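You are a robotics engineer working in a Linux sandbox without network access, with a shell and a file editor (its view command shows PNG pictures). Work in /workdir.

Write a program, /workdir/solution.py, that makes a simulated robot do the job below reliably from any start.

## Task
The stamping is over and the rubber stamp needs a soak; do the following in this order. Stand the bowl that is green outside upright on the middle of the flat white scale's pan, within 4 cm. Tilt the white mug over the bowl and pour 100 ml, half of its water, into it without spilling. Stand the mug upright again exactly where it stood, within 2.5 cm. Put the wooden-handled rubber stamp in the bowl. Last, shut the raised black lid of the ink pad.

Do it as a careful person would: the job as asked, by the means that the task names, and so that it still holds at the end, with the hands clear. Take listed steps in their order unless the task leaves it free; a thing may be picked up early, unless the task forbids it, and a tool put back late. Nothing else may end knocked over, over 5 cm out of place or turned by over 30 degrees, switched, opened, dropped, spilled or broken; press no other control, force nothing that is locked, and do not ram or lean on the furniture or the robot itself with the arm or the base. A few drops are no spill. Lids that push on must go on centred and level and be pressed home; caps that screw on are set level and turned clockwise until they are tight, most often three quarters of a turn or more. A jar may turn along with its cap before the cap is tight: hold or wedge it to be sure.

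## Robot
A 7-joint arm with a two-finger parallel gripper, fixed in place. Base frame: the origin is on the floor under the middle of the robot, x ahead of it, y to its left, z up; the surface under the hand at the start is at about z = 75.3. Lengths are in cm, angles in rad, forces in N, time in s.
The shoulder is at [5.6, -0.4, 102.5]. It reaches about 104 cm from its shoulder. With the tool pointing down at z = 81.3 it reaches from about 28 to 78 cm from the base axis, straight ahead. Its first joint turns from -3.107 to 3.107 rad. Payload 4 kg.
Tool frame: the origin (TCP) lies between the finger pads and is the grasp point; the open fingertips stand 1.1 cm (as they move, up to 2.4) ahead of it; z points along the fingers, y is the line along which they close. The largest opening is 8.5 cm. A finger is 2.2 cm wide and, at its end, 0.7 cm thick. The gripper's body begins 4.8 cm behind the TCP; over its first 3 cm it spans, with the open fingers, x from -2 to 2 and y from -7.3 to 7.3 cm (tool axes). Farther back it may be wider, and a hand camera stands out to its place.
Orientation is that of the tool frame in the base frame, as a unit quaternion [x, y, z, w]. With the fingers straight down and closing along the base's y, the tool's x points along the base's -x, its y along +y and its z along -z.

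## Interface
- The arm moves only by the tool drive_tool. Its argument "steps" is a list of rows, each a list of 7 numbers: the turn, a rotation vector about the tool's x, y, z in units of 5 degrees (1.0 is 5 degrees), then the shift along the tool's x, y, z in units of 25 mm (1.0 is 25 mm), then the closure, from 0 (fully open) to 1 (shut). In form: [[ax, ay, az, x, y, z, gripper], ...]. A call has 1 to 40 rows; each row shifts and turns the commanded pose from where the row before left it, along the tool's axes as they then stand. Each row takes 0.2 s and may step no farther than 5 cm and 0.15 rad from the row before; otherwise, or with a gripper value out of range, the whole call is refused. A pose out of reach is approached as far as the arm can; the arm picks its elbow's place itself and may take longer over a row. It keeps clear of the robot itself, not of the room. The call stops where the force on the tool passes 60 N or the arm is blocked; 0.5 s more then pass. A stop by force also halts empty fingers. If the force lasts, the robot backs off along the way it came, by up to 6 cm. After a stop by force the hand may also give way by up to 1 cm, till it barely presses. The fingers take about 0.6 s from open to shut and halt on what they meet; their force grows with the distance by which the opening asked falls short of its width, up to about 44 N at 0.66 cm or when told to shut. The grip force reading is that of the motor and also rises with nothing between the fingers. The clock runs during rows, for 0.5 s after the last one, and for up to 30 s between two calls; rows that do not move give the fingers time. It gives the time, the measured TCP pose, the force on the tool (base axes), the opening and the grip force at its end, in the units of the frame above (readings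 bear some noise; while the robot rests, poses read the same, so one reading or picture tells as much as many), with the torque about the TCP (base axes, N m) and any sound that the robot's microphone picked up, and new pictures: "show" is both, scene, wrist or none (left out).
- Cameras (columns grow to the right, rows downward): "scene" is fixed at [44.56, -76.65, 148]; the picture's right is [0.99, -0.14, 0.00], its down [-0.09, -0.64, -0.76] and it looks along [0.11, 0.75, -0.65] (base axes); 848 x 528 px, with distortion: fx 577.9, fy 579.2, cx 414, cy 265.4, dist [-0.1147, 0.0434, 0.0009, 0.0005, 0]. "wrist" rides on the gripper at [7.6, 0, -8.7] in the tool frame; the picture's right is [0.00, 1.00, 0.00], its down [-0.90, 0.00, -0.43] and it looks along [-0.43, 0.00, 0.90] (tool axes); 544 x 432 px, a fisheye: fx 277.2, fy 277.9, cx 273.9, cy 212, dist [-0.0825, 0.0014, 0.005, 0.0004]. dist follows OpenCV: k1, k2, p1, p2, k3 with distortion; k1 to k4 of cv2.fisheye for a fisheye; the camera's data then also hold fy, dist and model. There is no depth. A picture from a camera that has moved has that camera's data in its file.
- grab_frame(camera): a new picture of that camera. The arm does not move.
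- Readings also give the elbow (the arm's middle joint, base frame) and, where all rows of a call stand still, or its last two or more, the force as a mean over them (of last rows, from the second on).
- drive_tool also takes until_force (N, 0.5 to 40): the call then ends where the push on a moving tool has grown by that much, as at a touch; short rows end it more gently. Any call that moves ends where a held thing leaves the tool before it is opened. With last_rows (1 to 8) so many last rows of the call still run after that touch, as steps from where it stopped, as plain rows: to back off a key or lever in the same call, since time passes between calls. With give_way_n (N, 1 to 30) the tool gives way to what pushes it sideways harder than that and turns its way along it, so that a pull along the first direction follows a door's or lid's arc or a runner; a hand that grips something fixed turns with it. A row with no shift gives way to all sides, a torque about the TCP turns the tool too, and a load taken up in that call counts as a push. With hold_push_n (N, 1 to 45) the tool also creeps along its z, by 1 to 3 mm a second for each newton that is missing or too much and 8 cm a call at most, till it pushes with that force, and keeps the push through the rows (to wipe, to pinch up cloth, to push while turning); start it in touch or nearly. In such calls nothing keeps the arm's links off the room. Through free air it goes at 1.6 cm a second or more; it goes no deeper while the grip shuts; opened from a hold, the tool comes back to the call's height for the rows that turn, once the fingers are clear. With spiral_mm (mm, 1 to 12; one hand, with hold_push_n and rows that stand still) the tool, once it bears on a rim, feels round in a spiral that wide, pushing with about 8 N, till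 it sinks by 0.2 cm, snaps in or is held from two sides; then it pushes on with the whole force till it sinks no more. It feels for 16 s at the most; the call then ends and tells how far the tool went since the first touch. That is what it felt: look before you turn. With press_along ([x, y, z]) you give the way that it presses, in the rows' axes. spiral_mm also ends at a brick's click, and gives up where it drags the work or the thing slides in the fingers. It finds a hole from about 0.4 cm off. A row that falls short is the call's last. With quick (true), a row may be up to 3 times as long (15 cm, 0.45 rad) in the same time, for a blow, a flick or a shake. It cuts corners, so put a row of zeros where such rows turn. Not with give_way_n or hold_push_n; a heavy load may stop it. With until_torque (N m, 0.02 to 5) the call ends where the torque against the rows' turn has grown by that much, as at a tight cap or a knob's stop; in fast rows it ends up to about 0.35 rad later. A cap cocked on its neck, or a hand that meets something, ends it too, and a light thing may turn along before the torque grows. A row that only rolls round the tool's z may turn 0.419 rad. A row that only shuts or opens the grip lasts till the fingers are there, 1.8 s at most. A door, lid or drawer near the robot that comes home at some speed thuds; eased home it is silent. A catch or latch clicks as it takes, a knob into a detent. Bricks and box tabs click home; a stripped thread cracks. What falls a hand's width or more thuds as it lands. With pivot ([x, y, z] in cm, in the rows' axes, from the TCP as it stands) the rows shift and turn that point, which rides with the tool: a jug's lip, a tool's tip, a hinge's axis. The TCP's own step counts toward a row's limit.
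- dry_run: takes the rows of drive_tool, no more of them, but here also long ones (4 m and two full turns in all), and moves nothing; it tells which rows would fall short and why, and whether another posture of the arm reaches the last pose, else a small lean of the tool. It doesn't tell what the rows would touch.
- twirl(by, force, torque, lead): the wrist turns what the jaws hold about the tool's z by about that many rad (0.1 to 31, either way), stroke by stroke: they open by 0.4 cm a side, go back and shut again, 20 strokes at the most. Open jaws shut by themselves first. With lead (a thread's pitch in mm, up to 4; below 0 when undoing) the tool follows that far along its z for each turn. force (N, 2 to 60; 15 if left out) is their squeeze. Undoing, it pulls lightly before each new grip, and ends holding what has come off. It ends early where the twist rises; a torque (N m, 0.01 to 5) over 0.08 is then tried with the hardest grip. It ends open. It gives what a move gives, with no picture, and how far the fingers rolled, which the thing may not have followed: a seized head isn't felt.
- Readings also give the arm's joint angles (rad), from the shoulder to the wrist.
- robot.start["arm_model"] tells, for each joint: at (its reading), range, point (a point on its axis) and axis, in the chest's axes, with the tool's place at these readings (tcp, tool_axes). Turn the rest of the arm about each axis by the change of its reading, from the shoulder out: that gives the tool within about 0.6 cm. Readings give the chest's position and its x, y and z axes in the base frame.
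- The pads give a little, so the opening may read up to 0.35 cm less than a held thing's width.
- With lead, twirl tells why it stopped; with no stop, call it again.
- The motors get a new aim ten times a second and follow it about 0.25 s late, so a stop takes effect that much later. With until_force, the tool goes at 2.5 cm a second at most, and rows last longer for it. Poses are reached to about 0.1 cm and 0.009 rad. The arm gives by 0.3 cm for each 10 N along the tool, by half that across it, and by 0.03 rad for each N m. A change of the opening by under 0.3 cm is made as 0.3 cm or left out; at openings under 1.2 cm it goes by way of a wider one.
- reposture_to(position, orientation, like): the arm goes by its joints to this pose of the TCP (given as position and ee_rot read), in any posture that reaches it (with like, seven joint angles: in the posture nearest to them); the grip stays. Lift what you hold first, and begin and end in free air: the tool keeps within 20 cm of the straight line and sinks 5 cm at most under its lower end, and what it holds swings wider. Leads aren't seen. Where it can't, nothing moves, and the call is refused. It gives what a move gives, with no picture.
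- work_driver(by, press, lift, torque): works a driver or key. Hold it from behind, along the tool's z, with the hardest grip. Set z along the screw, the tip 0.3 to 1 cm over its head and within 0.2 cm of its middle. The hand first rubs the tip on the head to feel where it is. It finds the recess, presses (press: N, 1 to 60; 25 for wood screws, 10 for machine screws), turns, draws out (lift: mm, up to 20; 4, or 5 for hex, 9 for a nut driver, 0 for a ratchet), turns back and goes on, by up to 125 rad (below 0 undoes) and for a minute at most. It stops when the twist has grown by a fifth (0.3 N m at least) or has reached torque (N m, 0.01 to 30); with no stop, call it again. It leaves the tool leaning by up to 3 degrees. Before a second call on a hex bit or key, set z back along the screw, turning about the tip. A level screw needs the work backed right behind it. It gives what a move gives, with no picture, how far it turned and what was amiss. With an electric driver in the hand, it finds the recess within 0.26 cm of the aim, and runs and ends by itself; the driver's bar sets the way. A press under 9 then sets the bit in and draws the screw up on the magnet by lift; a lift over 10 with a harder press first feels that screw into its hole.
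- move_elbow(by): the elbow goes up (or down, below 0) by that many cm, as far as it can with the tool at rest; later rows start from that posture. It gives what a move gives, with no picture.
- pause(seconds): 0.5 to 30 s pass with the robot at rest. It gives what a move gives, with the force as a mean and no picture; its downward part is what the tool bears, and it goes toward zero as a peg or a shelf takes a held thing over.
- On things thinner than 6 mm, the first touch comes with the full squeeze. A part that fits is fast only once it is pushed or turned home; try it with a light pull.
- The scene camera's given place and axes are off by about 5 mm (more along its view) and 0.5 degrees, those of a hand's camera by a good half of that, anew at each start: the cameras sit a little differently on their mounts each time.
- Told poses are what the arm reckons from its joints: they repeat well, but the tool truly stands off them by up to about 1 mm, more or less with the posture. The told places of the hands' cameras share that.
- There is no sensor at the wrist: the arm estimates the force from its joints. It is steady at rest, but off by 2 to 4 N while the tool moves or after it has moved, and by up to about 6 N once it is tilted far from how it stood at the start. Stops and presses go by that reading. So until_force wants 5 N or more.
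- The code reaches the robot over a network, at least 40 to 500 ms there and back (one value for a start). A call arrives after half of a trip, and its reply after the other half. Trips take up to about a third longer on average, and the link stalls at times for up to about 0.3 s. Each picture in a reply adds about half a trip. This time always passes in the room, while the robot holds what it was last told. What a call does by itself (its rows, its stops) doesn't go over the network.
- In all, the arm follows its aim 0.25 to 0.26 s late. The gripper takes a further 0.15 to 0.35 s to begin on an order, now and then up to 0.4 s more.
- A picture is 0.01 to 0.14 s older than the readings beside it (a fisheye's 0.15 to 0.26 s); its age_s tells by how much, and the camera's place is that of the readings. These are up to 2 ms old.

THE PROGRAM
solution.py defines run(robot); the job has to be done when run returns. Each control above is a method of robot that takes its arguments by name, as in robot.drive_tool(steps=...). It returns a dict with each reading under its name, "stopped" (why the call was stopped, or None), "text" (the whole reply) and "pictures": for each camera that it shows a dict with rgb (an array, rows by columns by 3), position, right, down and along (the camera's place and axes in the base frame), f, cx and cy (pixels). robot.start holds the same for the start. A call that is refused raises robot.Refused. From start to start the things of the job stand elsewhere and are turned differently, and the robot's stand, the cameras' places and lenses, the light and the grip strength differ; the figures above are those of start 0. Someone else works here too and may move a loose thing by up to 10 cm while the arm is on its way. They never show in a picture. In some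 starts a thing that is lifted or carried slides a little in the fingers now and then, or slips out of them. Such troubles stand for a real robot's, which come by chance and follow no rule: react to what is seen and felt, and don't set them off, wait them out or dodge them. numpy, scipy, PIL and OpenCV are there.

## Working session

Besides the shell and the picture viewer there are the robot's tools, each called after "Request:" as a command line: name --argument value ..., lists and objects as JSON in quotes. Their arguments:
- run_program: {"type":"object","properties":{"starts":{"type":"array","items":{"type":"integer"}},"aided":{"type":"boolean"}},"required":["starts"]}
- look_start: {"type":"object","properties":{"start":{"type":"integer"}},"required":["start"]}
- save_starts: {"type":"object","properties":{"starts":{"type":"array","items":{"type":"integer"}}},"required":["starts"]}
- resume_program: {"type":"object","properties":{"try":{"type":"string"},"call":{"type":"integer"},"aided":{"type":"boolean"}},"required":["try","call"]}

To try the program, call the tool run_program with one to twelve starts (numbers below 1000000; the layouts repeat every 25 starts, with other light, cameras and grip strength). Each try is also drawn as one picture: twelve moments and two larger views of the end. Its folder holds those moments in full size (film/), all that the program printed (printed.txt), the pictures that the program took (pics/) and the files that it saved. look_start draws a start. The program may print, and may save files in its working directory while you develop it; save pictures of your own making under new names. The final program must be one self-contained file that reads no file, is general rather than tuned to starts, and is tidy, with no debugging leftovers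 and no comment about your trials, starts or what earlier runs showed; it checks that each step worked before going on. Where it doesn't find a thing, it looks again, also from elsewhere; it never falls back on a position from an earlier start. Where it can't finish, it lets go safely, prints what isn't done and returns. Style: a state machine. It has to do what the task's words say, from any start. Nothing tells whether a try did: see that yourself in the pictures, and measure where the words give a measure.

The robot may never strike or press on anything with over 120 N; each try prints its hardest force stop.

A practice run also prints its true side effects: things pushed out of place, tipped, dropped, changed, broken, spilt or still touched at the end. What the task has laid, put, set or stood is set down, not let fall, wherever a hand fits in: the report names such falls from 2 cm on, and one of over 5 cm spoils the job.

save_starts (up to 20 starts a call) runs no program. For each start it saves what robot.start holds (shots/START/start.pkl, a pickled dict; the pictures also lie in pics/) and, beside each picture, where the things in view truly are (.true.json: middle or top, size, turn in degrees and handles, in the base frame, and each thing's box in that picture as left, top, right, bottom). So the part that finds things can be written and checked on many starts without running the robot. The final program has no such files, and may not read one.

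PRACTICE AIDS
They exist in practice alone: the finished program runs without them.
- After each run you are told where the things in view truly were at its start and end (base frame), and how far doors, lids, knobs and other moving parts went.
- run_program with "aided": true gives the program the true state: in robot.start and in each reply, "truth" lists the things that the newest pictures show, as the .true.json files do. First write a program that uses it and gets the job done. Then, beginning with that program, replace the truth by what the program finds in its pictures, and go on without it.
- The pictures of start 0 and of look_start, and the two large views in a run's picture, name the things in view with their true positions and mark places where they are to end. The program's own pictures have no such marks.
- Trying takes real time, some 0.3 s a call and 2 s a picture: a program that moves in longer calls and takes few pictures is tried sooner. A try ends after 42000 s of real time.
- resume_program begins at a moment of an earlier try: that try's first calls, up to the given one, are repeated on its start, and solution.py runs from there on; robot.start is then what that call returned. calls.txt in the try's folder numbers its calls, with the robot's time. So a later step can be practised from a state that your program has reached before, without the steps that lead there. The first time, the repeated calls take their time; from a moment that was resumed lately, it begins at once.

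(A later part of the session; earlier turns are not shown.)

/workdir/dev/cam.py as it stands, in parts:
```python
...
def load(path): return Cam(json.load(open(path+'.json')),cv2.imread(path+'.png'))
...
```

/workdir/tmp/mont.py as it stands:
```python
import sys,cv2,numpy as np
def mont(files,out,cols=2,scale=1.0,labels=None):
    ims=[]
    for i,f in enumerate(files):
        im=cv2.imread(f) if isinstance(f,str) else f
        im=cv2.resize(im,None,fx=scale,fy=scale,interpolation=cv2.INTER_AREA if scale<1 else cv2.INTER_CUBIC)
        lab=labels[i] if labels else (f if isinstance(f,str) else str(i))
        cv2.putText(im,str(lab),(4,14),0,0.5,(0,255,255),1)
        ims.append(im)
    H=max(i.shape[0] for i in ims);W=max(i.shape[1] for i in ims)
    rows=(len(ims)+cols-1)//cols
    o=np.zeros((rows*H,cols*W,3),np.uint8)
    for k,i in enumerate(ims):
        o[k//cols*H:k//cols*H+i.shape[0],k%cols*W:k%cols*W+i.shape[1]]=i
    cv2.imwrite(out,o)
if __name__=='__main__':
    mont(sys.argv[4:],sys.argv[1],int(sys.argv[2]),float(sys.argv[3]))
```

View /workdir/start0/pics/000_scene.png

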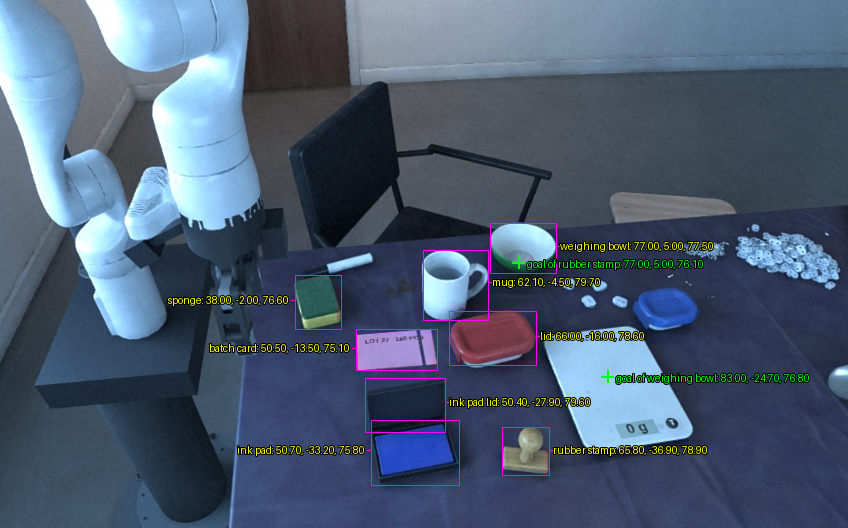

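```bash
cd /workdir && python3 -c "
import json
d=json.load(open('shots/0/pics/000_scene.true.json'))
for t in (d if isinstance(d,list) else d.get('things',d)): print(t)
print(json.load(open('shots/0/pics/000_scene.json')))
import pickle
s=pickle.load(open('shots/0/start.pkl','rb'))
print(s.keys()); print(s['arm_model']); print({k:(v if k!='rgb' else v.shape) for k,v in s['pictures']['wrist'].items()})
"; ls runs/003_start0/pics | head -50; cat runs/008_start120/calls.txt | head -20
```

```text
{'name': 'weighing bowl', 'centre': [77.0, 5.0, 77.5], 'size': [12.5, 12.3, 5.0], 'yaw': 180.0, 'tilt': 0, 'foot_top_z': [75.0, 80.0], 'box': [490, 223, 556, 273]}
{'name': 'table scale pan', 'top': [83.0, -24.7, 76.8], 'size': [14.6, 14.0], 'yaw': 0.0}
{'name': 'mug', 'centre': [62.1, -4.5, 79.7], 'size': [11.6, 7.8, 9.5], 'yaw': 5.0, 'tilt': 0, 'foot_top_z': [75.0, 84.5], 'handles': [[67.4, -4.0, 80.5]], 'box': [423, 250, 488, 320]}
{'name': 'rubber stamp', 'centre': [65.8, -36.9, 78.9], 'size': [6.2, 3.2, 7.8], 'yaw': 164.0, 'tilt': 0, 'foot_top_z': [75.0, 82.8], 'handles': [[65.8, -36.9, 81.1]], 'box': [502, 427, 549, 475]}
{'name': 'ink pad lid', 'centre': [50.4, -27.9, 79.6], 'handles': [[50.4, -27.6, 83.2]], 'moves': 'turns', 'axis': [-1.0, -0.07, 0.0], 'pivot': [50.5, -29.5, 76.2], 'now': 100.0, 'shut_open': [0.0, 180.0], 'box': [365, 378, 445, 432]}
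{'name': 'flask cup', 'centre': [33.0, -57.0, 94.2], 'size': [6.8, 6.6, 5.6], 'yaw': 180.0, 'tilt': 0, 'foot_top_z': [91.4, 97.0]}
{'name': 'vacuum flask', 'centre': [33.0, -57.0, 85.4], 'size': [7.0, 7.0, 20.8], 'yaw': 180.0, 'tilt': 0, 'foot_top_z': [75.0, 95.8]}
{'name': 'ink pad', 'centre': [50.7, -33.2, 75.8], 'size': [11.0, 7.2, 1.6], 'yaw': 4.0, 'tilt': 0, 'foot_top_z': [75.0, 76.6], 'box': [371, 420, 459, 485]}
{'name': 'batch card', 'centre': [50.5, -13.5, 75.1], 'size': [12.7, 7.6, 0.1], 'yaw': -2.0, 'tilt': 0, 'foot_top_z': [75.0, 75.1], 'box': [356, 329, 437, 370]}
{'name': 'sponge', 'centre': [38.0, -2.0, 76.6], 'corners': [[35.8, -6.9, 76.7], [41.7, -5.9, 75.3], [40.2, 2.9, 75.3], [34.3, 1.9, 75.3]], 'top_z': 78.2, 'box': [295, 275, 341, 329]}
{'name': 'lid', 'centre': [66.0, -16.0, 78.6], 'size': [13.0, 8.5, 1.7], 'yaw': -172.0, 'tilt': 0, 'foot_top_z': [77.8, 79.5], 'box': [449, 311, 536, 365]}
{'position': [44.56, -76.65, 148.0], 'right': [0.9898, -0.1424, 0.0], 'down': [-0.0923, -0.6417, -0.7614], 'along': [0.1084, 0.7536, -0.6483], 'f': 577.9, 'cx': 414.0, 'cy': 265.4, 'fy': 579.2, 'dist': [-0.1147, 0.0434, 0.0009, 0.0005, 0], 'model': 'radial', 'age_s': 0.068}
dict_keys(['stopped', 'text', 'time', 'position', 'ee_rot', 'ft_force', 'torque', 'grip_width', 'gripper_force', 'joint angles', 'elbow', 'chest position', 'chest axes', 'pictures', 'arm_model'])
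{'at': [-0.85032, 0.27245, 0.02129, 1.54601, -0.00576, 1.32121, -2.26683], 'range': [[-3.05433, 3.05433], [-2.19911, 2.19911], [-3.05433, 3.05433], [0.03491, 2.53073], [-3.05433, 3.05433], [-2.04204, 2.04204], [-3.05433, 3.05433]], 'point': [[6.0, 0.0, -12.84], [5.6, -0.35, 0.0], [8.85, -5.03, 20.26], [13.08, -8.87, 40.52], [26.56, -23.94, 35.4], [33.18, -31.79, 32.81], [33.21, -31.8, 16.06]], 'axis': [[0.0, 0.0, 1.0], [0.7515, 0.6598, 0.0], [-0.1776, 0.2023, -0.9631], [0.7648, 0.6443, -0.0057], [-0.6235, 0.7423, 0.2452], [0.7657, 0.6432, -0.0002], [-0.001, 0.0015, 1.0]], 'slides': [False, False, False, False, False, False, False], 'tcp': [33.22, -31.82, 1.86], 'tool_axes': [[-1.0, -0.0027, -0.001], [-0.0027, 1.0, -0.0015], [0.001, -0.0015, -1.0]]}
{'position': array([ 25.42, -31.75, 113.  ]), 'right': array([-0.0021,  1.    , -0.0031]), 'down': array([0.9027, 0.0032, 0.4303]), 'along': array([ 0.4304, -0.002 , -0.9027]), 'f': 277.2, 'cx': 273.9, 'cy': 212.0, 'fy': 277.9, 'dist': array([-0.0825,  0.0014,  0.005 ,  0.0004]), 'model': 'fisheye', 'age_s': 0.207, 'rgb': (432, 544, 3)}
000_scene.json
000_scene.png
000_wrist.json
000_wrist.png
006_scene.json
006_scene.png
006_wrist.json
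006_wrist.png
009_scene.json
009_scene.png
009_wrist.json
009_wrist.png
012_scene.json
012_scene.png
012_wrist.json
012_wrist.png
015_scene.json
015_scene.png
015_wrist.json
015_wrist.png
018_scene.json
018_scene.png
018_wrist.json
018_wrist.png
021_scene.json
021_scene.png
021_wrist.json
021_wrist.png
024_scene.json
024_scene.png
024_wrist.json
024_wrist.png
028_scene.json
028_scene.png
028_wrist.json
028_wrist.png
1 1.2 s drive_tool
2 9.6 s reposture_to
3 10.5 s drive_tool
4 12.7 s drive_tool
5 13.7 s drive_tool
6 15.6 s drive_tool
7 18.0 s drive_tool
8 19.9 s drive_tool
9 24.1 s drive_tool
10 25.9 s drive_tool
11 29.1 s drive_tool
12 31.5 s drive_tool
13 33.6 s drive_tool
14 35.0 s drive_tool
15 37.9 s drive_tool
16 38.9 s drive_tool
17 40.2 s drive_tool
18 42.5 s drive_tool
19 44.9 s drive_tool
20 47.9 s drive_tool
```

```bash
cd /workdir && python3 tmp/mont.py tmp/a.png 3 0.62 $(for i in 1 3 5 8 9 12 14 18 21 22 45 120; do echo shots/$i/pics/000_scene.png; done)
```

```text
(no output)
```

View /workdir/tmp/a.png

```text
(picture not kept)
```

```bash
cd /workdir && python3 tmp/mont.py tmp/b.png 3 0.9 runs/003_start0/pics/0{06,09,12,15,18,21,24,28}_wrist.png runs/008_start120/pics/003_wrist.png; ls runs/008_start120/pics runs/008_start20/pics | tr '\n' ' '
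```

```text
runs/008_start120/pics: 000_scene.json 000_scene.png 000_wrist.json 000_wrist.png 004_wrist.json 004_wrist.png 005_wrist.json 005_wrist.png 010_wrist.json 010_wrist.png 011_wrist.json 011_wrist.png 017_wrist.json 017_wrist.png 020_wrist.json 020_wrist.png 026_wrist.json 026_wrist.png 038_scene.json 038_scene.png 038_wrist.json 038_wrist.png 039_wrist.json 039_wrist.png 045_wrist.json 045_wrist.png 049_wrist.json 049_wrist.png 050_scene.json 050_scene.png 050_wrist.json 050_wrist.png 051_scene.json 051_scene.png 051_wrist.json 051_wrist.png 053_scene.json 053_scene.png 053_wrist.json 053_wrist.png 063_scene.json 063_scene.png 063_wrist.json 063_wrist.png  runs/008_start20/pics: 000_scene.json 000_scene.png 000_wrist.json 000_wrist.png 004_wrist.json 004_wrist.png 005_wrist.json 005_wrist.png 010_wrist.json 010_wrist.png 011_wrist.json 011_wrist.png 017_wrist.json 017_wrist.png 019_wrist.json 019_wrist.png 026_wrist.json 026_wrist.png 037_scene.json 037_scene.png 037_wrist.json 037_wrist.png 038_wrist.json 038_wrist.png 044_wrist.json 044_wrist.png 047_wrist.json 047_wrist.png 049_scene.json 049_scene.png 049_wrist.json 049_wrist.png 050_scene.json 050_scene.png 050_wrist.json 050_wrist.png 052_scene.json 052_scene.png 052_wrist.json 052_wrist.png 062_scene.json 062_scene.png 062_wrist.json 062_wrist.png [ WARN:0@0.137] global loadsave.cpp:275 findDecoder imread_('runs/008_start120/pics/003_wrist.png'): can't open/read file: check file path/integrity
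Traceback (most recent call last):
  File "/workdir/tmp/mont.py", line 17, in <module>
    mont(sys.argv[4:],sys.argv[1],int(sys.argv[2]),float(sys.argv[3]))
    ~~~~^^^^^^^^^^^^^^^^^^^^^^^^^^^^^^^^^^^^^^^^^^^^^^^^^^^^^^^^^^^^^^
  File "/workdir/tmp/mont.py", line 6, in mont
    im=cv2.resize(im,None,fx=scale,fy=scale,interpolation=cv2.INTER_AREA if scale<1 else cv2.INTER_CUBIC)
cv2.error: OpenCV(4.12.0) /io/opencv/modules/imgproc/src/resize.cpp:4208: error: (-215:Assertion failed) !ssize.empty() in function 'resize'
```

View /workdir/tmp/b.png

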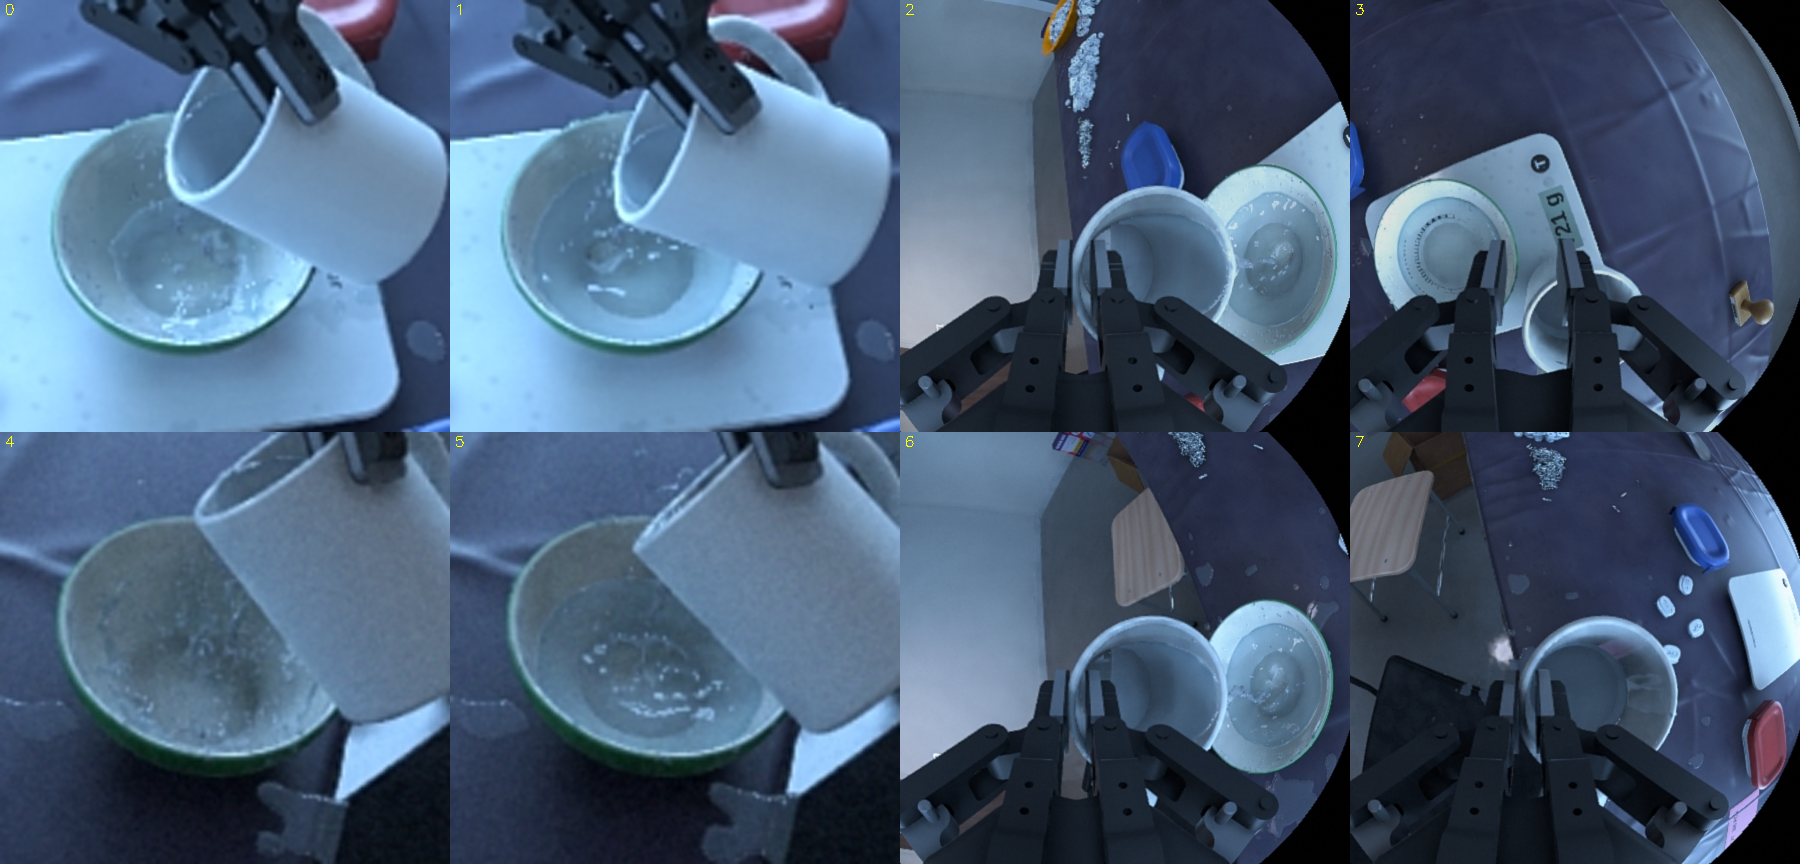

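```bash
cd /workdir && grep -h -i -A3 "fall short" runs/*/printed.txt | head -20 | cut -c1-600; grep -h "STOPPED" runs/*/printed.txt | sort | uniq -c | cut -c1-250; grep -n dry dev/exp*.py | cut -c1-220; python3 - <<'E'
import json,pickle,glob,numpy as np
for i in list(range(25)):
    s=pickle.load(open(f'shots/{i}/start.pkl','rb'))
    T={}
    for c in('scene','wrist'):
        d=json.load(open(f'shots/{i}/pics/000_{c}.true.json'))
        for t in (d if isinstance(d,list) else d.get('things',d)): T[t['name']]=t
    g=lambda n,k='centre':tuple(np.round(T[n][k][:2]).astype(int).tolist())+(int(T[n].get('yaw',0)),) if n in T else None
    print(i,np.round(s['chest position'],1),'tcp',np.round(s['position']),'bowl',g('weighing bowl'),'pan',g('table scale pan','top'),'mug',g('mug'),'st',g('rubber stamp'),'pad',g('ink pad'),T.get('ink pad lid',{}).get('now'),'fl',g('vacuum flask'))
E
```

```text
{'stopped': None, 'text': 'would fall short: row 1 (row 1: joint 4 at its end (1 is at the shoulder); short by 26.8 cm and 0.105 rad; no clear posture reaches the last pose from here)', 'would fall short': 'row 1 (row 1: joint 4 at its end (1 is at the shoulder); short by 26.8 cm and 0.105 rad; no clear posture reaches the last pose from here)', 'truth': [{'name': 'weighing bowl', 'centre': [77.0, 5.0, 77.5], 'size': [12.5, 12.3, 5.0], 'yaw': 180.0, 'tilt': 0, 'foot_top_z': [75.0, 80.0]}, {'name': 'table scale pan', 'top': [83.0, -24.7, 76.8], 'size': [14.6, 14.0], 'yaw': 0.0}, {'name': 'mug',
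-> [ 60.7 -13.4 110.8] [-0.27  0.19  0.    1.63 -0.09  0.7   0.15]
t 9.9 pos [44.99, -20.03, 111.98] err [-0.01  0.03  0.02] [ 0.23 -0.13  0.02] F [-0.2, 1.0, -0.6] M [-0.46, 0.08, -0.06] w 8.53 0.1 q [-0.569, 0.187, -0.033, 1.428, -0.086, 1.381, 0.546]
t 11.9 pos [60.69, -13.34, 110.8] err [ 0.02 -0.02 -0.02] [-0.13 -0.11 -0.16] F [-0.5, -0.7, -0.4] M [-0.15, 0.04, -0.03] w 8.53 0.1 q [-0.339, 0.192, -0.084, 1.628, -0.051, 0.705, 0.117]
      1 STOPPED stopped in row 10: the force on the tool changed by as much as was asked; the commanded pose now lies on the row's line, as far along as the tool got
      2 STOPPED stopped in row 11: the force on the tool changed by as much as was asked; the commanded pose now lies on the row's line, as far along as the tool got
      1 STOPPED stopped in row 4: the force on the tool changed by as much as was asked; the commanded pose now lies on the row's line, as far along as the tool got
      1 STOPPED stopped in row 5: the force on the tool changed by as much as was asked; the commanded pose now lies on the row's line, as far along as the tool got
      1 STOPPED stopped in row 6: the force on the tool changed by as much as was asked; the commanded pose now lies on the row's line, as far along as the tool got
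      2 STOPPED stopped in row 7: the force on the tool changed by as much as was asked; the commanded pose now lies on the row's line, as far along as the tool got
      2 STOPPED stopped in row 8: the force on the tool changed by as much as was asked; the commanded pose now lies on the row's line, as far along as the tool got
      2 STOPPED stopped in row 9: the force on the tool changed by as much as was asked; the commanded pose now lies on the row's line, as far along as the tool got
dev/exp1.py:8:    rep=robot.dry_run(steps=a.rows([pose(aim(0,r(90),r(0)),[95,-20,108])],0)); print(rep)
0 [  0.   -0.  102.5] tcp [ 33. -32. 104.] bowl (77, 5, 180) pan (83, -25, 0) mug (62, -4, 5) st (66, -37, 164) pad (51, -33, 4) 100.0 fl (33, -57, 180)
1 [ -0.   -0.  102.5] tcp [ 38. -22. 113.] bowl (72, 5, 180) pan (78, -25, 0) mug (56, 2, 180) st (56, -54, 22) pad (46, -33, 4) 100.0 fl None
2 [  0.    0.  102.5] tcp [ 50. -10. 106.] bowl (72, 5, 180) pan (78, -25, 0) mug (56, 2, 180) st (65, -34, 132) pad (46, -33, 4) 100.0 fl None
3 [ -0.    0.  102.5] tcp [ 38. -26. 111.] bowl (77, 0, 180) pan (83, -30, 0) mug (61, -3, 180) st (48, -52, -173) pad (51, -38, 4) 100.0 fl None
4 [ -0.    0.  102.5] tcp [ 46.   0. 106.] bowl (77, 5, 180) pan (83, -25, 0) mug (61, 2, 180) st (76, -43, -22) pad None 100.0 fl None
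5 [ -0.    0.  102.5] tcp [ 32.  32. 104.] bowl (90, 8, 90) pan (60, 2, -90) mug (87, 24, 90) st (37, 2, 88) pad (52, 34, -86) 100.0 fl (28, 52, 90)
6 [  0.    0.  102.5] tcp [ 44. -13. 113.] bowl (72, 5, 180) pan (78, -25, 0) mug (52, -4, 173) st (58, -26, 37) pad (46, -33, 4) 100.0 fl None
7 [ -0.   -0.  102.5] tcp [ 44.  10. 105.] bowl (82, 5, 180) pan (88, -25, 0) mug (66, -5, 5) st (53, -43, 20) pad None 100.0 fl None
8 [  0.    0.  102.5] tcp [ 25. -28. 113.] bowl (58, -51, 135) pan (41, -76, -45) mug (45, -42, 135) st (25, -73, -126) pad None 100.0 fl None
9 [  0.   -0.  102.5] tcp [ 42.  18. 105.] bowl (82, 5, 180) pan (88, -25, 0) mug (66, 2, 180) st (72, -39, 72) pad None 100.0 fl None
10 [ -0.    0.  102.5] tcp [ 25. -38. 105.] bowl (72, 5, 180) pan (78, -25, 0) mug (56, 2, 180) st (71, -54, -155) pad (46, -33, 4) 100.0 fl (28, -57, 180)
11 [ -0.    0.  102.5] tcp [ 51. -20. 104.] bowl (72, 5, 180) pan (78, -25, 0) mug (56, 2, 180) st (64, -48, 143) pad (46, -33, 4) 100.0 fl None
12 [  0.   -0.  102.5] tcp [ 42.  19. 110.] bowl (90, 8, 90) pan (60, 2, -90) mug (81, 29, 94) st (42, 0, -178) pad (52, 34, -86) 100.0 fl (28, 52, 90)
13 [ -0.    0.  102.5] tcp [ 38.   0. 112.] bowl (90, 8, 90) pan (60, 2, -90) mug (87, 24, 90) st (33, 7, 19) pad None 100.0 fl None
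14 [ -0.   -0.  102.5] tcp [ 35.  30. 105.] bowl (90, 8, 90) pan (60, 2, -90) mug (87, 24, 90) st (43, -1, 73) pad (52, 34, -86) 100.0 fl (28, 52, 90)
15 [  0.    0.  102.5] tcp [ 41. -21. 111.] bowl (77, 5, 180) pan (83, -25, 0) mug (61, 2, 180) st (77, -44, -15) pad (51, -33, 4) 100.0 fl None
16 [ -0.    0.  102.5] tcp [ 45.  10. 106.] bowl (77, 5, 180) pan (83, -25, 0) mug (61, 2, 180) st (68, -51, -133) pad None 100.0 fl None
17 [  0.   -0.  102.5] tcp [ 46.  -1. 108.] bowl (77, 5, 180) pan (83, -25, 0) mug (61, 2, 180) st (59, -56, 7) pad None 100.0 fl None
18 [  0.   -0.  102.5] tcp [ 36. -10. 114.] bowl (77, 5, 180) pan (83, -25, 0) mug (61, 2, 180) st (48, -24, -13) pad None 100.0 fl None
19 [ -0.    0.  102.5] tcp [ 46.  -2. 109.] bowl (82, 5, 180) pan (88, -25, 0) mug (66, -4, -7) st (73, -36, 9) pad None 100.0 fl None
20 [  0.    0.  102.5] tcp [ 47. -28. 107.] bowl (72, 0, 180) pan (78, -30, 0) mug (53, -9, 173) st (58, -60, -170) pad (46, -38, 4) 100.0 fl None
21 [ -0.    0.  102.5] tcp [ 44.  13. 104.] bowl (90, 8, 90) pan (60, 2, -90) mug (87, 24, 90) st (38, 1, 23) pad (52, 34, -86) 100.0 fl None
22 [  0.   -0.  102.5] tcp [ 34. -24. 109.] bowl (77, 5, 180) pan (83, -25, 0) mug (60, -3, -175) st (70, -56, 173) pad (51, -33, 4) 100.0 fl (33, -57, 180)
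23 [  0.   -0.  102.5] tcp [ 45. -30. 104.] bowl (77, 5, 180) pan (83, -25, 0) mug (61, 2, 180) st (74, -48, -51) pad (51, -33, 4) 100.0 fl (33, -57, 180)
24 [  0.    0.  102.5] tcp [ 44.   8. 110.] bowl (77, 5, 180) pan (83, -25, 0) mug (61, 2, 180) st (62, -30, -24) pad None 100.0 fl None
```

```bash
mkdir -p /workdir/src && cd /workdir && cat > src/1_geometry.py <<'E'
"""Soak the rubber stamp.

A state machine stands the bowl on the scale, pours 100 ml into it by the scale's
display, stands the mug back, puts the stamp in the bowl and shuts the ink pad.
Lengths are in cm and angles in rad; poses are 4 x 4 matrices in the base frame.
"""
import cv2
import numpy as np
from numpy import radians as rad
from scipy.spatial.transform import Rotation

UP = np.array([0.0, 0.0, 1.0])
TABLE = 75.0
PAN = TABLE + 1.8
CLUTTER_TOP = TABLE + 4.6

# A thing's frame lies in the middle of its foot. The mug's x points to its handle,
# the pad's y to its hinge. The scale's lies on its pan, with y away from the display.
BOWL_RADIUS, BOWL_HEIGHT = 6.2, 5.0
MUG_RADIUS, MUG_HEIGHT = 3.9, 9.5
KNOB_RADIUS, KNOB_HEIGHT = 1.55, 6.2
HINGE = np.array([0.0, 3.7, 1.2])
DISPLAY = np.array([0.0, -8.6, 0.0])

WIDEST = 8.53
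CAMERA_AT = np.array([7.6, 0.0, -8.7])
CAMERA_DIP = np.arctan2(0.43, 0.9)
CAMERA_AXIS = np.array([-np.sin(CAMERA_DIP), 0.0, np.cos(CAMERA_DIP)])
UPPER_ARM, FOREARM, WRIST_TO_TCP = 42.1, 31.4, 30.95


class Trouble(Exception):
    """A step has not worked."""


# ---------------------------------------------------------------- geometry

def norm(vectors):
    return np.linalg.norm(vectors, axis=-1)


def unit(vectors):
    return vectors / norm(vectors)[..., None]


def wrap(angle):
    return (angle + np.pi) % (2 * np.pi) - np.pi


def heading(azimuth):
    return np.stack([np.cos(azimuth), np.sin(azimuth), np.zeros_like(azimuth)], -1)


def azimuth_of(vectors):
    return np.arctan2(vectors[..., 1], vectors[..., 0])


def turned(vector):
    return Rotation.from_rotvec(vector).as_matrix()


def turn_between(a, b):
    """The rotation vector from pose a to pose b, in a's axes."""
    return Rotation.from_matrix(a[:3, :3].T @ b[:3, :3]).as_rotvec()


def pose(axes, position):
    result = np.eye(4)
    result[:3, :3], result[:3, 3] = axes, position
    return result


def standing(position, yaw=0.0):
    return pose(turned(UP * yaw), position)


def shifted(poses, by):
    result = np.array(poses)
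    result[..., :3, 3] += by
    return result


def placed(poses, points):
    """Points, or balls with their radius last, from a pose's frame into the base frame."""
    moved = points[:, :3] @ np.swapaxes(poses[..., :3, :3], -1, -2) + poses[..., None, :3, 3]
    rest = np.broadcast_to(points[:, 3:], moved.shape[:-1] + (points.shape[1] - 3,))
    return np.concatenate([moved, rest], -1)


def apart(a, b):
    """How far two poses lie apart along the table."""
    return norm(a[:2, 3] - b[:2, 3])


def aim(azimuth, pitch):
    """Tool axes with the fingers pitched below a heading and the camera on top."""
    ahead, c, s = heading(azimuth), np.cos(pitch)[..., None], np.sin(pitch)[..., None]
    z, x = ahead * c - UP * s, ahead * s + UP * c
    return np.stack([x, np.cross(z, x), z], -1)


def ring(radius, height, count):
    return heading(np.arange(count) * 2 * np.pi / count) * radius + UP * height


def balls(points, radius):
    points = np.asarray(points, float)
    return np.c_[points, np.full(len(points), radius)]


BULK = {
    'bowl': np.r_[balls(ring(5.0, 3.8, 14), 1.4), balls(ring(2.2, 1.6, 6), 1.6)],
    'mug': np.r_[balls(np.concatenate([ring(2.6, z, 9) for z in (1.4, 3.6, 5.8, 8.1)]), 1.45),
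                 balls([[5.2, 0, 7.4], [6.7, 0, 6.6], [6.8, 0, 4.6], [5.6, 0, 3.0]], 1.0)],
    'stamp': balls([[0, 0, KNOB_HEIGHT], [0, 0, 3.6], [-1.8, 0, 1.5], [1.8, 0, 1.5]], 1.7),
    'pad': np.r_[balls([[x, 4.6, 7.3] for x in np.linspace(-4.6, 4.6, 7)], 1.2),
                 balls([[-2.3, 0, -1.2], [2.3, 0, -1.2]], 3.8)],
    'flask': balls([[0, 0, 18.5]], 3.8),
}


def hand_bulk(opening):
    """Balls round the hand, in the tool frame; the fingertips come first."""
    half = opening / 2
    out = np.sqrt(5.75 ** 2 - (half - 0.56) ** 2) - 4.4
    finger = np.array([
        [-0.5, half + 0.4, out + 0.5, 0.7], [0.5, half + 0.4, out + 0.5, 0.7],
        [-0.5, half + 0.6, out - 0.8, 0.8], [0.5, half + 0.6, out - 0.8, 0.8],
        [0.0, half + 1.0, out - 2.2, 1.35], [0.0, half + 1.7, out - 3.8, 1.5],
        [0.0, 3.0 + half / 2, out - 5.8, 1.6], [0.0, 5.2, 1.8 * out - 8.7, 1.5]])
    body = np.array([
        [0, 0, -8.6, 3.9], [0, 0, -13, 4.3], [0, 0, -18, 4.8], [0, 0, -24, 5.0],
        [0, 0, -31, 5.5], [8.3, 0, -9.4, 2.4], [5.0, 0, -11, 2.5], [5.3, -2.3, -17, 3.0],
        [5.3, 2.3, -17, 3.0], [-4.4, 0, -10.5, 2.5]])
    fingers = np.stack([finger, finger * [1, -1, 1, 1]], 1).reshape(-1, 4)
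    return np.r_[fingers, body]


def clearance(poses, bulk, obstacles):
    """Least gap, for each pose, to obstacles: balls that reach down to the table."""
    moving = placed(poses, bulk)[..., None, :]
    gap = moving[..., :3] - obstacles[:, :3]
    gap[..., 2] = np.maximum(gap[..., 2], 0)
    return (norm(gap) - moving[..., 3] - obstacles[:, 3]).min((-1, -2), initial=50.0)


def headroom(poses, bulk):
    """Height of the lowest point, for each pose."""
    moving = placed(poses, bulk)
    return (moving[..., 2] - moving[..., 3]).min(-1)


def sight_gap(eye, points, blockers):
    """By how much the lines from an eye to some points miss the blocking balls."""
    rays, to_ball = points - eye, blockers[:, :3] - eye
    share = np.clip(rays @ to_ball.T / (rays ** 2).sum(1)[:, None], 0, 1)
    return (norm(share[..., None] * rays[:, None] - to_ball) - blockers[:, 3]).min(1)

E
cat > src/3_arm.py <<'E'

# ---------------------------------------------------------------- the arm

UNREACHABLE = 100.0


def eased(length, turn, speed, rate):
    """Shares of a way, one for each row, that start and end gently."""
    count = max(2, int(np.ceil(1.5 * max(length / speed, turn / rate) / 0.2)))
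    share = np.arange(1, count + 1) / count
    return share * share * (3 - 2 * share)


def line(a, b, shares):
    turn = turn_between(a, b)
    return np.array([pose(a[:3, :3] @ turned(turn * s), a[:3, 3] * (1 - s) + b[:3, 3] * s)
                     for s in shares])


class Arm:
    """Moves the tool through poses and knows which poses suit the arm."""

    def __init__(self, robot):
        self.robot = robot
        self.reading = robot.start
        self.opening = WIDEST
        joints = np.array(robot.start['arm_model']['point'])
        self.shoulder = robot.start['chest position'] + np.r_[joints[0, :2], joints[1, 2]]

    @property
    def tool(self):
        return pose(Rotation.from_quat(self.reading['ee_rot']).as_matrix(), self.reading['position'])

    @property
    def width(self):
        return float(np.clip(self.reading['grip_width'], 0, WIDEST))

    def bearing(self, point):
        return azimuth_of(point - self.shoulder)

    def bulk(self):
        """Balls round the hand and the links, in the base frame."""
        hand = placed(self.tool, hand_bulk(self.width))
        joints = [self.shoulder - 28 * UP, self.shoulder, np.array(self.reading['elbow']), hand[-6, :3]]
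        links = [np.linspace(a, b, 9) for a, b in zip(joints, joints[1:])]
        return np.r_[hand, balls(np.concatenate(links), 6.0)]

    def posture(self, poses):
        """Reach of the wrist, forearm's pitch and tool axes in the forearm's, with the elbow up."""
        wrist = poses[..., :3, 3] - WRIST_TO_TCP * poses[..., :3, 2] - self.shoulder
        reach = norm(wrist)
        inner = (reach ** 2 + FOREARM ** 2 - UPPER_ARM ** 2) / (2 * reach * FOREARM)
        pitch = np.arccos(np.clip(inner, -1, 1)) - np.arcsin(wrist[..., 2] / reach)
        return reach, pitch, np.swapaxes(aim(azimuth_of(wrist), pitch), -1, -2) @ poses[..., :3, :3]

    def strain(self, poses):
        """How awkward each pose is: near the end of the reach or of a joint, or singular."""
        reach, _, axes = self.posture(poses)
        bend = np.arccos(np.clip(axes[..., 2, 2], -1, 1))
        roll = np.arctan2(axes[..., 1, 0] - axes[..., 0, 1], axes[..., 0, 0] + axes[..., 1, 1])
        steady = np.hypot(np.maximum(-axes[..., 0, 2], 0), axes[..., 1, 2])
        excess = [(35 - reach) / 4, (reach - 66) / 3, (0.35 - steady) / 0.2, (bend - 1.6) / 0.15,
                  abs(roll) / 1.5, (abs(roll) - 1.6) / 0.2]
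        return sum(np.maximum(e, 0) ** 2 for e in excess) + UNREACHABLE * ((reach < 27.5) | (reach > 71))

    def swing(self, a, b, shares):
        """Poses from a to b that go round the base rather than straight."""
        start, end = self.bearing(a[:3, 3]), self.bearing(b[:3, 3])
        flat = line(np.linalg.inv(standing(self.shoulder, start)) @ a,
                    np.linalg.inv(standing(self.shoulder, end)) @ b, shares)
        return np.array([standing(self.shoulder, start + wrap(end - start) * s) for s in shares]) @ flat

    def rows(self, poses):
        closure = float(np.clip(1 - self.opening / WIDEST, 0, 1))
        rows = []
        for a, b in zip([self.tool, *poses], poses):
            shift = a[:3, :3].T @ (b[:3, 3] - a[:3, 3])
            rows.append([*(turn_between(a, b) / rad(5)).tolist(), *(shift / 2.5).tolist(), closure])
        return rows

    def reaches(self, poses):
        """Whether the arm can go through these poses from where it is."""
        way = []
        for a, b in zip([self.tool, *poses], poses):
            count = 1 + int(max(norm(b[:3, 3] - a[:3, 3]) / 15, norm(turn_between(a, b)) / 0.6))
            way.extend(self.swing(a, b, np.arange(1, count + 1) / count))
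        try:
            return 'row' not in str(self.robot.dry_run(steps=self.rows(way)).get('would fall short'))
        except self.robot.Refused:
            return False

    def follow(self, poses, **options):
        """Drive through the poses, a row each. False where the call was stopped."""
        for first in range(0, len(poses), 40):
            part = poses[first:first + 40]
            self.reading = self.robot.drive_tool(steps=self.rows(part), **options)
            if self.reading['stopped']:
                return False
            if norm(self.tool[:3, 3] - part[-1][:3, 3]) > 1.0 or norm(turn_between(self.tool, part[-1])) > 0.06:
                raise Trouble('the arm fell short of its aim')
        return True

    def move(self, goal, speed=18.0, rate=0.6, round_base=False, **options):
        start = self.tool
        length, turn = norm(goal[:3, 3] - start[:3, 3]), norm(turn_between(start, goal))
        if round_base:
            swept = abs(wrap(self.bearing(goal[:3, 3]) - self.bearing(start[:3, 3])))
            length, turn = length * (1 + swept ** 2 / 8), turn + swept / 2
        shares = eased(length, turn, speed, rate)
        return self.follow((self.swing if round_base else line)(start, goal, shares), **options)

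    def feel(self, goal, force, step=0.2):
        """Creep to the goal. True where the tool met something on the way."""
        start = self.tool
        count = max(1, int(np.ceil(norm(goal[:3, 3] - start[:3, 3]) / step)))
        return not self.follow(line(start, goal, np.arange(1, count + 1) / count), until_force=force)

    def grip(self, opening):
        self.opening = opening
        self.follow([self.tool] * 6)

    def wait(self, seconds):
        self.reading = self.robot.pause(seconds=seconds)

    def reposture(self, goal):
        """Go to a pose by the joints, ending with the elbow up and the wrist untwisted."""
        like = [float(self.bearing(goal[:3, 3])), 0.2, 0.0, 1.6, 0.0, 1.0, 0.0]
        self.reading = self.robot.reposture_to(
            position=goal[:3, 3].tolist(), like=like,
            orientation=Rotation.from_matrix(goal[:3, :3]).as_quat().tolist())


# ---------------------------------------------------------------- ways to take hold, look and pour

def camera_over(target, distance, azimuth, dip):
    """The tool pose from which the hand's camera looks at the target."""
    axes = aim(azimuth, dip - CAMERA_DIP)
    return pose(axes, target - axes @ (CAMERA_AXIS * distance + CAMERA_AT))


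def wall_pinch(azimuth, lean, slope, radius, height):
    """A pinch of a round wall, leaning along it, in the frame of the vessel."""
    out = heading(azimuth)
    y = -np.sign(lean) * (out * np.cos(slope) - UP * np.sin(slope))
    z = -(out * np.sin(slope) + UP * np.cos(slope)) * np.cos(lean) + np.cross(UP, out) * np.sin(lean)
    return pose(np.c_[np.cross(y, z), y, z], out * radius + UP * height)


def bowl_grasps():
    return [(wall_pinch(rad(azimuth), rad(lean), rad(18), 6.1, 5.1), ((abs(lean) - 28) / 15) ** 2)
            for azimuth in range(0, 360, 10) for lean in (-40, -30, -20, -10, 10, 20, 30, 40)]


def mug_grasps():
    """Pinches beside the handle, so that the lip across the mug is free."""
    grasps = []
    for azimuth in (*range(-105, -44, 10), *range(45, 106, 10)):
        for lean in (-42, -35, -27, -18, 18, 27, 35, 42):
            grasp = wall_pinch(rad(azimuth), rad(lean), 0.0, 3.5, MUG_HEIGHT - 0.1)
            cost = ((abs(azimuth) - 80) / 35) ** 2 + ((abs(lean) - 32) / 20) ** 2
            grasps.append((shifted(grasp, -0.85 * grasp[:3, 2] * [1, 1, 0]), cost))
    return grasps


def stamp_grasps():
    return [(pose(aim(rad(azimuth), rad(pitch)), UP * (KNOB_HEIGHT + 0.1)), ((pitch - 60) / 25) ** 2)
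            for azimuth in range(0, 360, 10) for pitch in (50, 60, 70, 80, 89)]


def pouring(bowl, azimuth, tilt, grip):
    """The tool pose that tilts the held mug about its lip, close over the bowl."""
    past_middle = 1.6
    over_rim = 0.9 + min(MUG_HEIGHT * np.cos(tilt), (BOWL_RADIUS + past_middle) / max(np.tan(tilt), 1e-3))
    lip = pose(turned(UP * azimuth) @ turned([0, tilt, 0]),
               bowl[:3, 3] + heading(azimuth) * past_middle + UP * (BOWL_HEIGHT + over_rim))
    across = azimuth_of(grip[:3, 1] * -np.sign(grip[:2, 1] @ grip[:2, 3]))
    return lip @ np.linalg.inv(standing(heading(across) * MUG_RADIUS + UP * MUG_HEIGHT, across)) @ grip


def behind_lid(pad, axes, angle):
    """The tool pose that has the shut fingertips behind the lid where it stands at this angle."""
    along, back = np.array([0, -np.cos(angle), np.sin(angle)]), np.array([0, np.sin(angle), np.cos(angle)])
    tip = placed(pad, np.array([HINGE + 5.8 * along + 1.2 * back]))[0]
    return pose(axes, tip - 2.0 * axes[:, 2])

E
```

```text
(no output)
```

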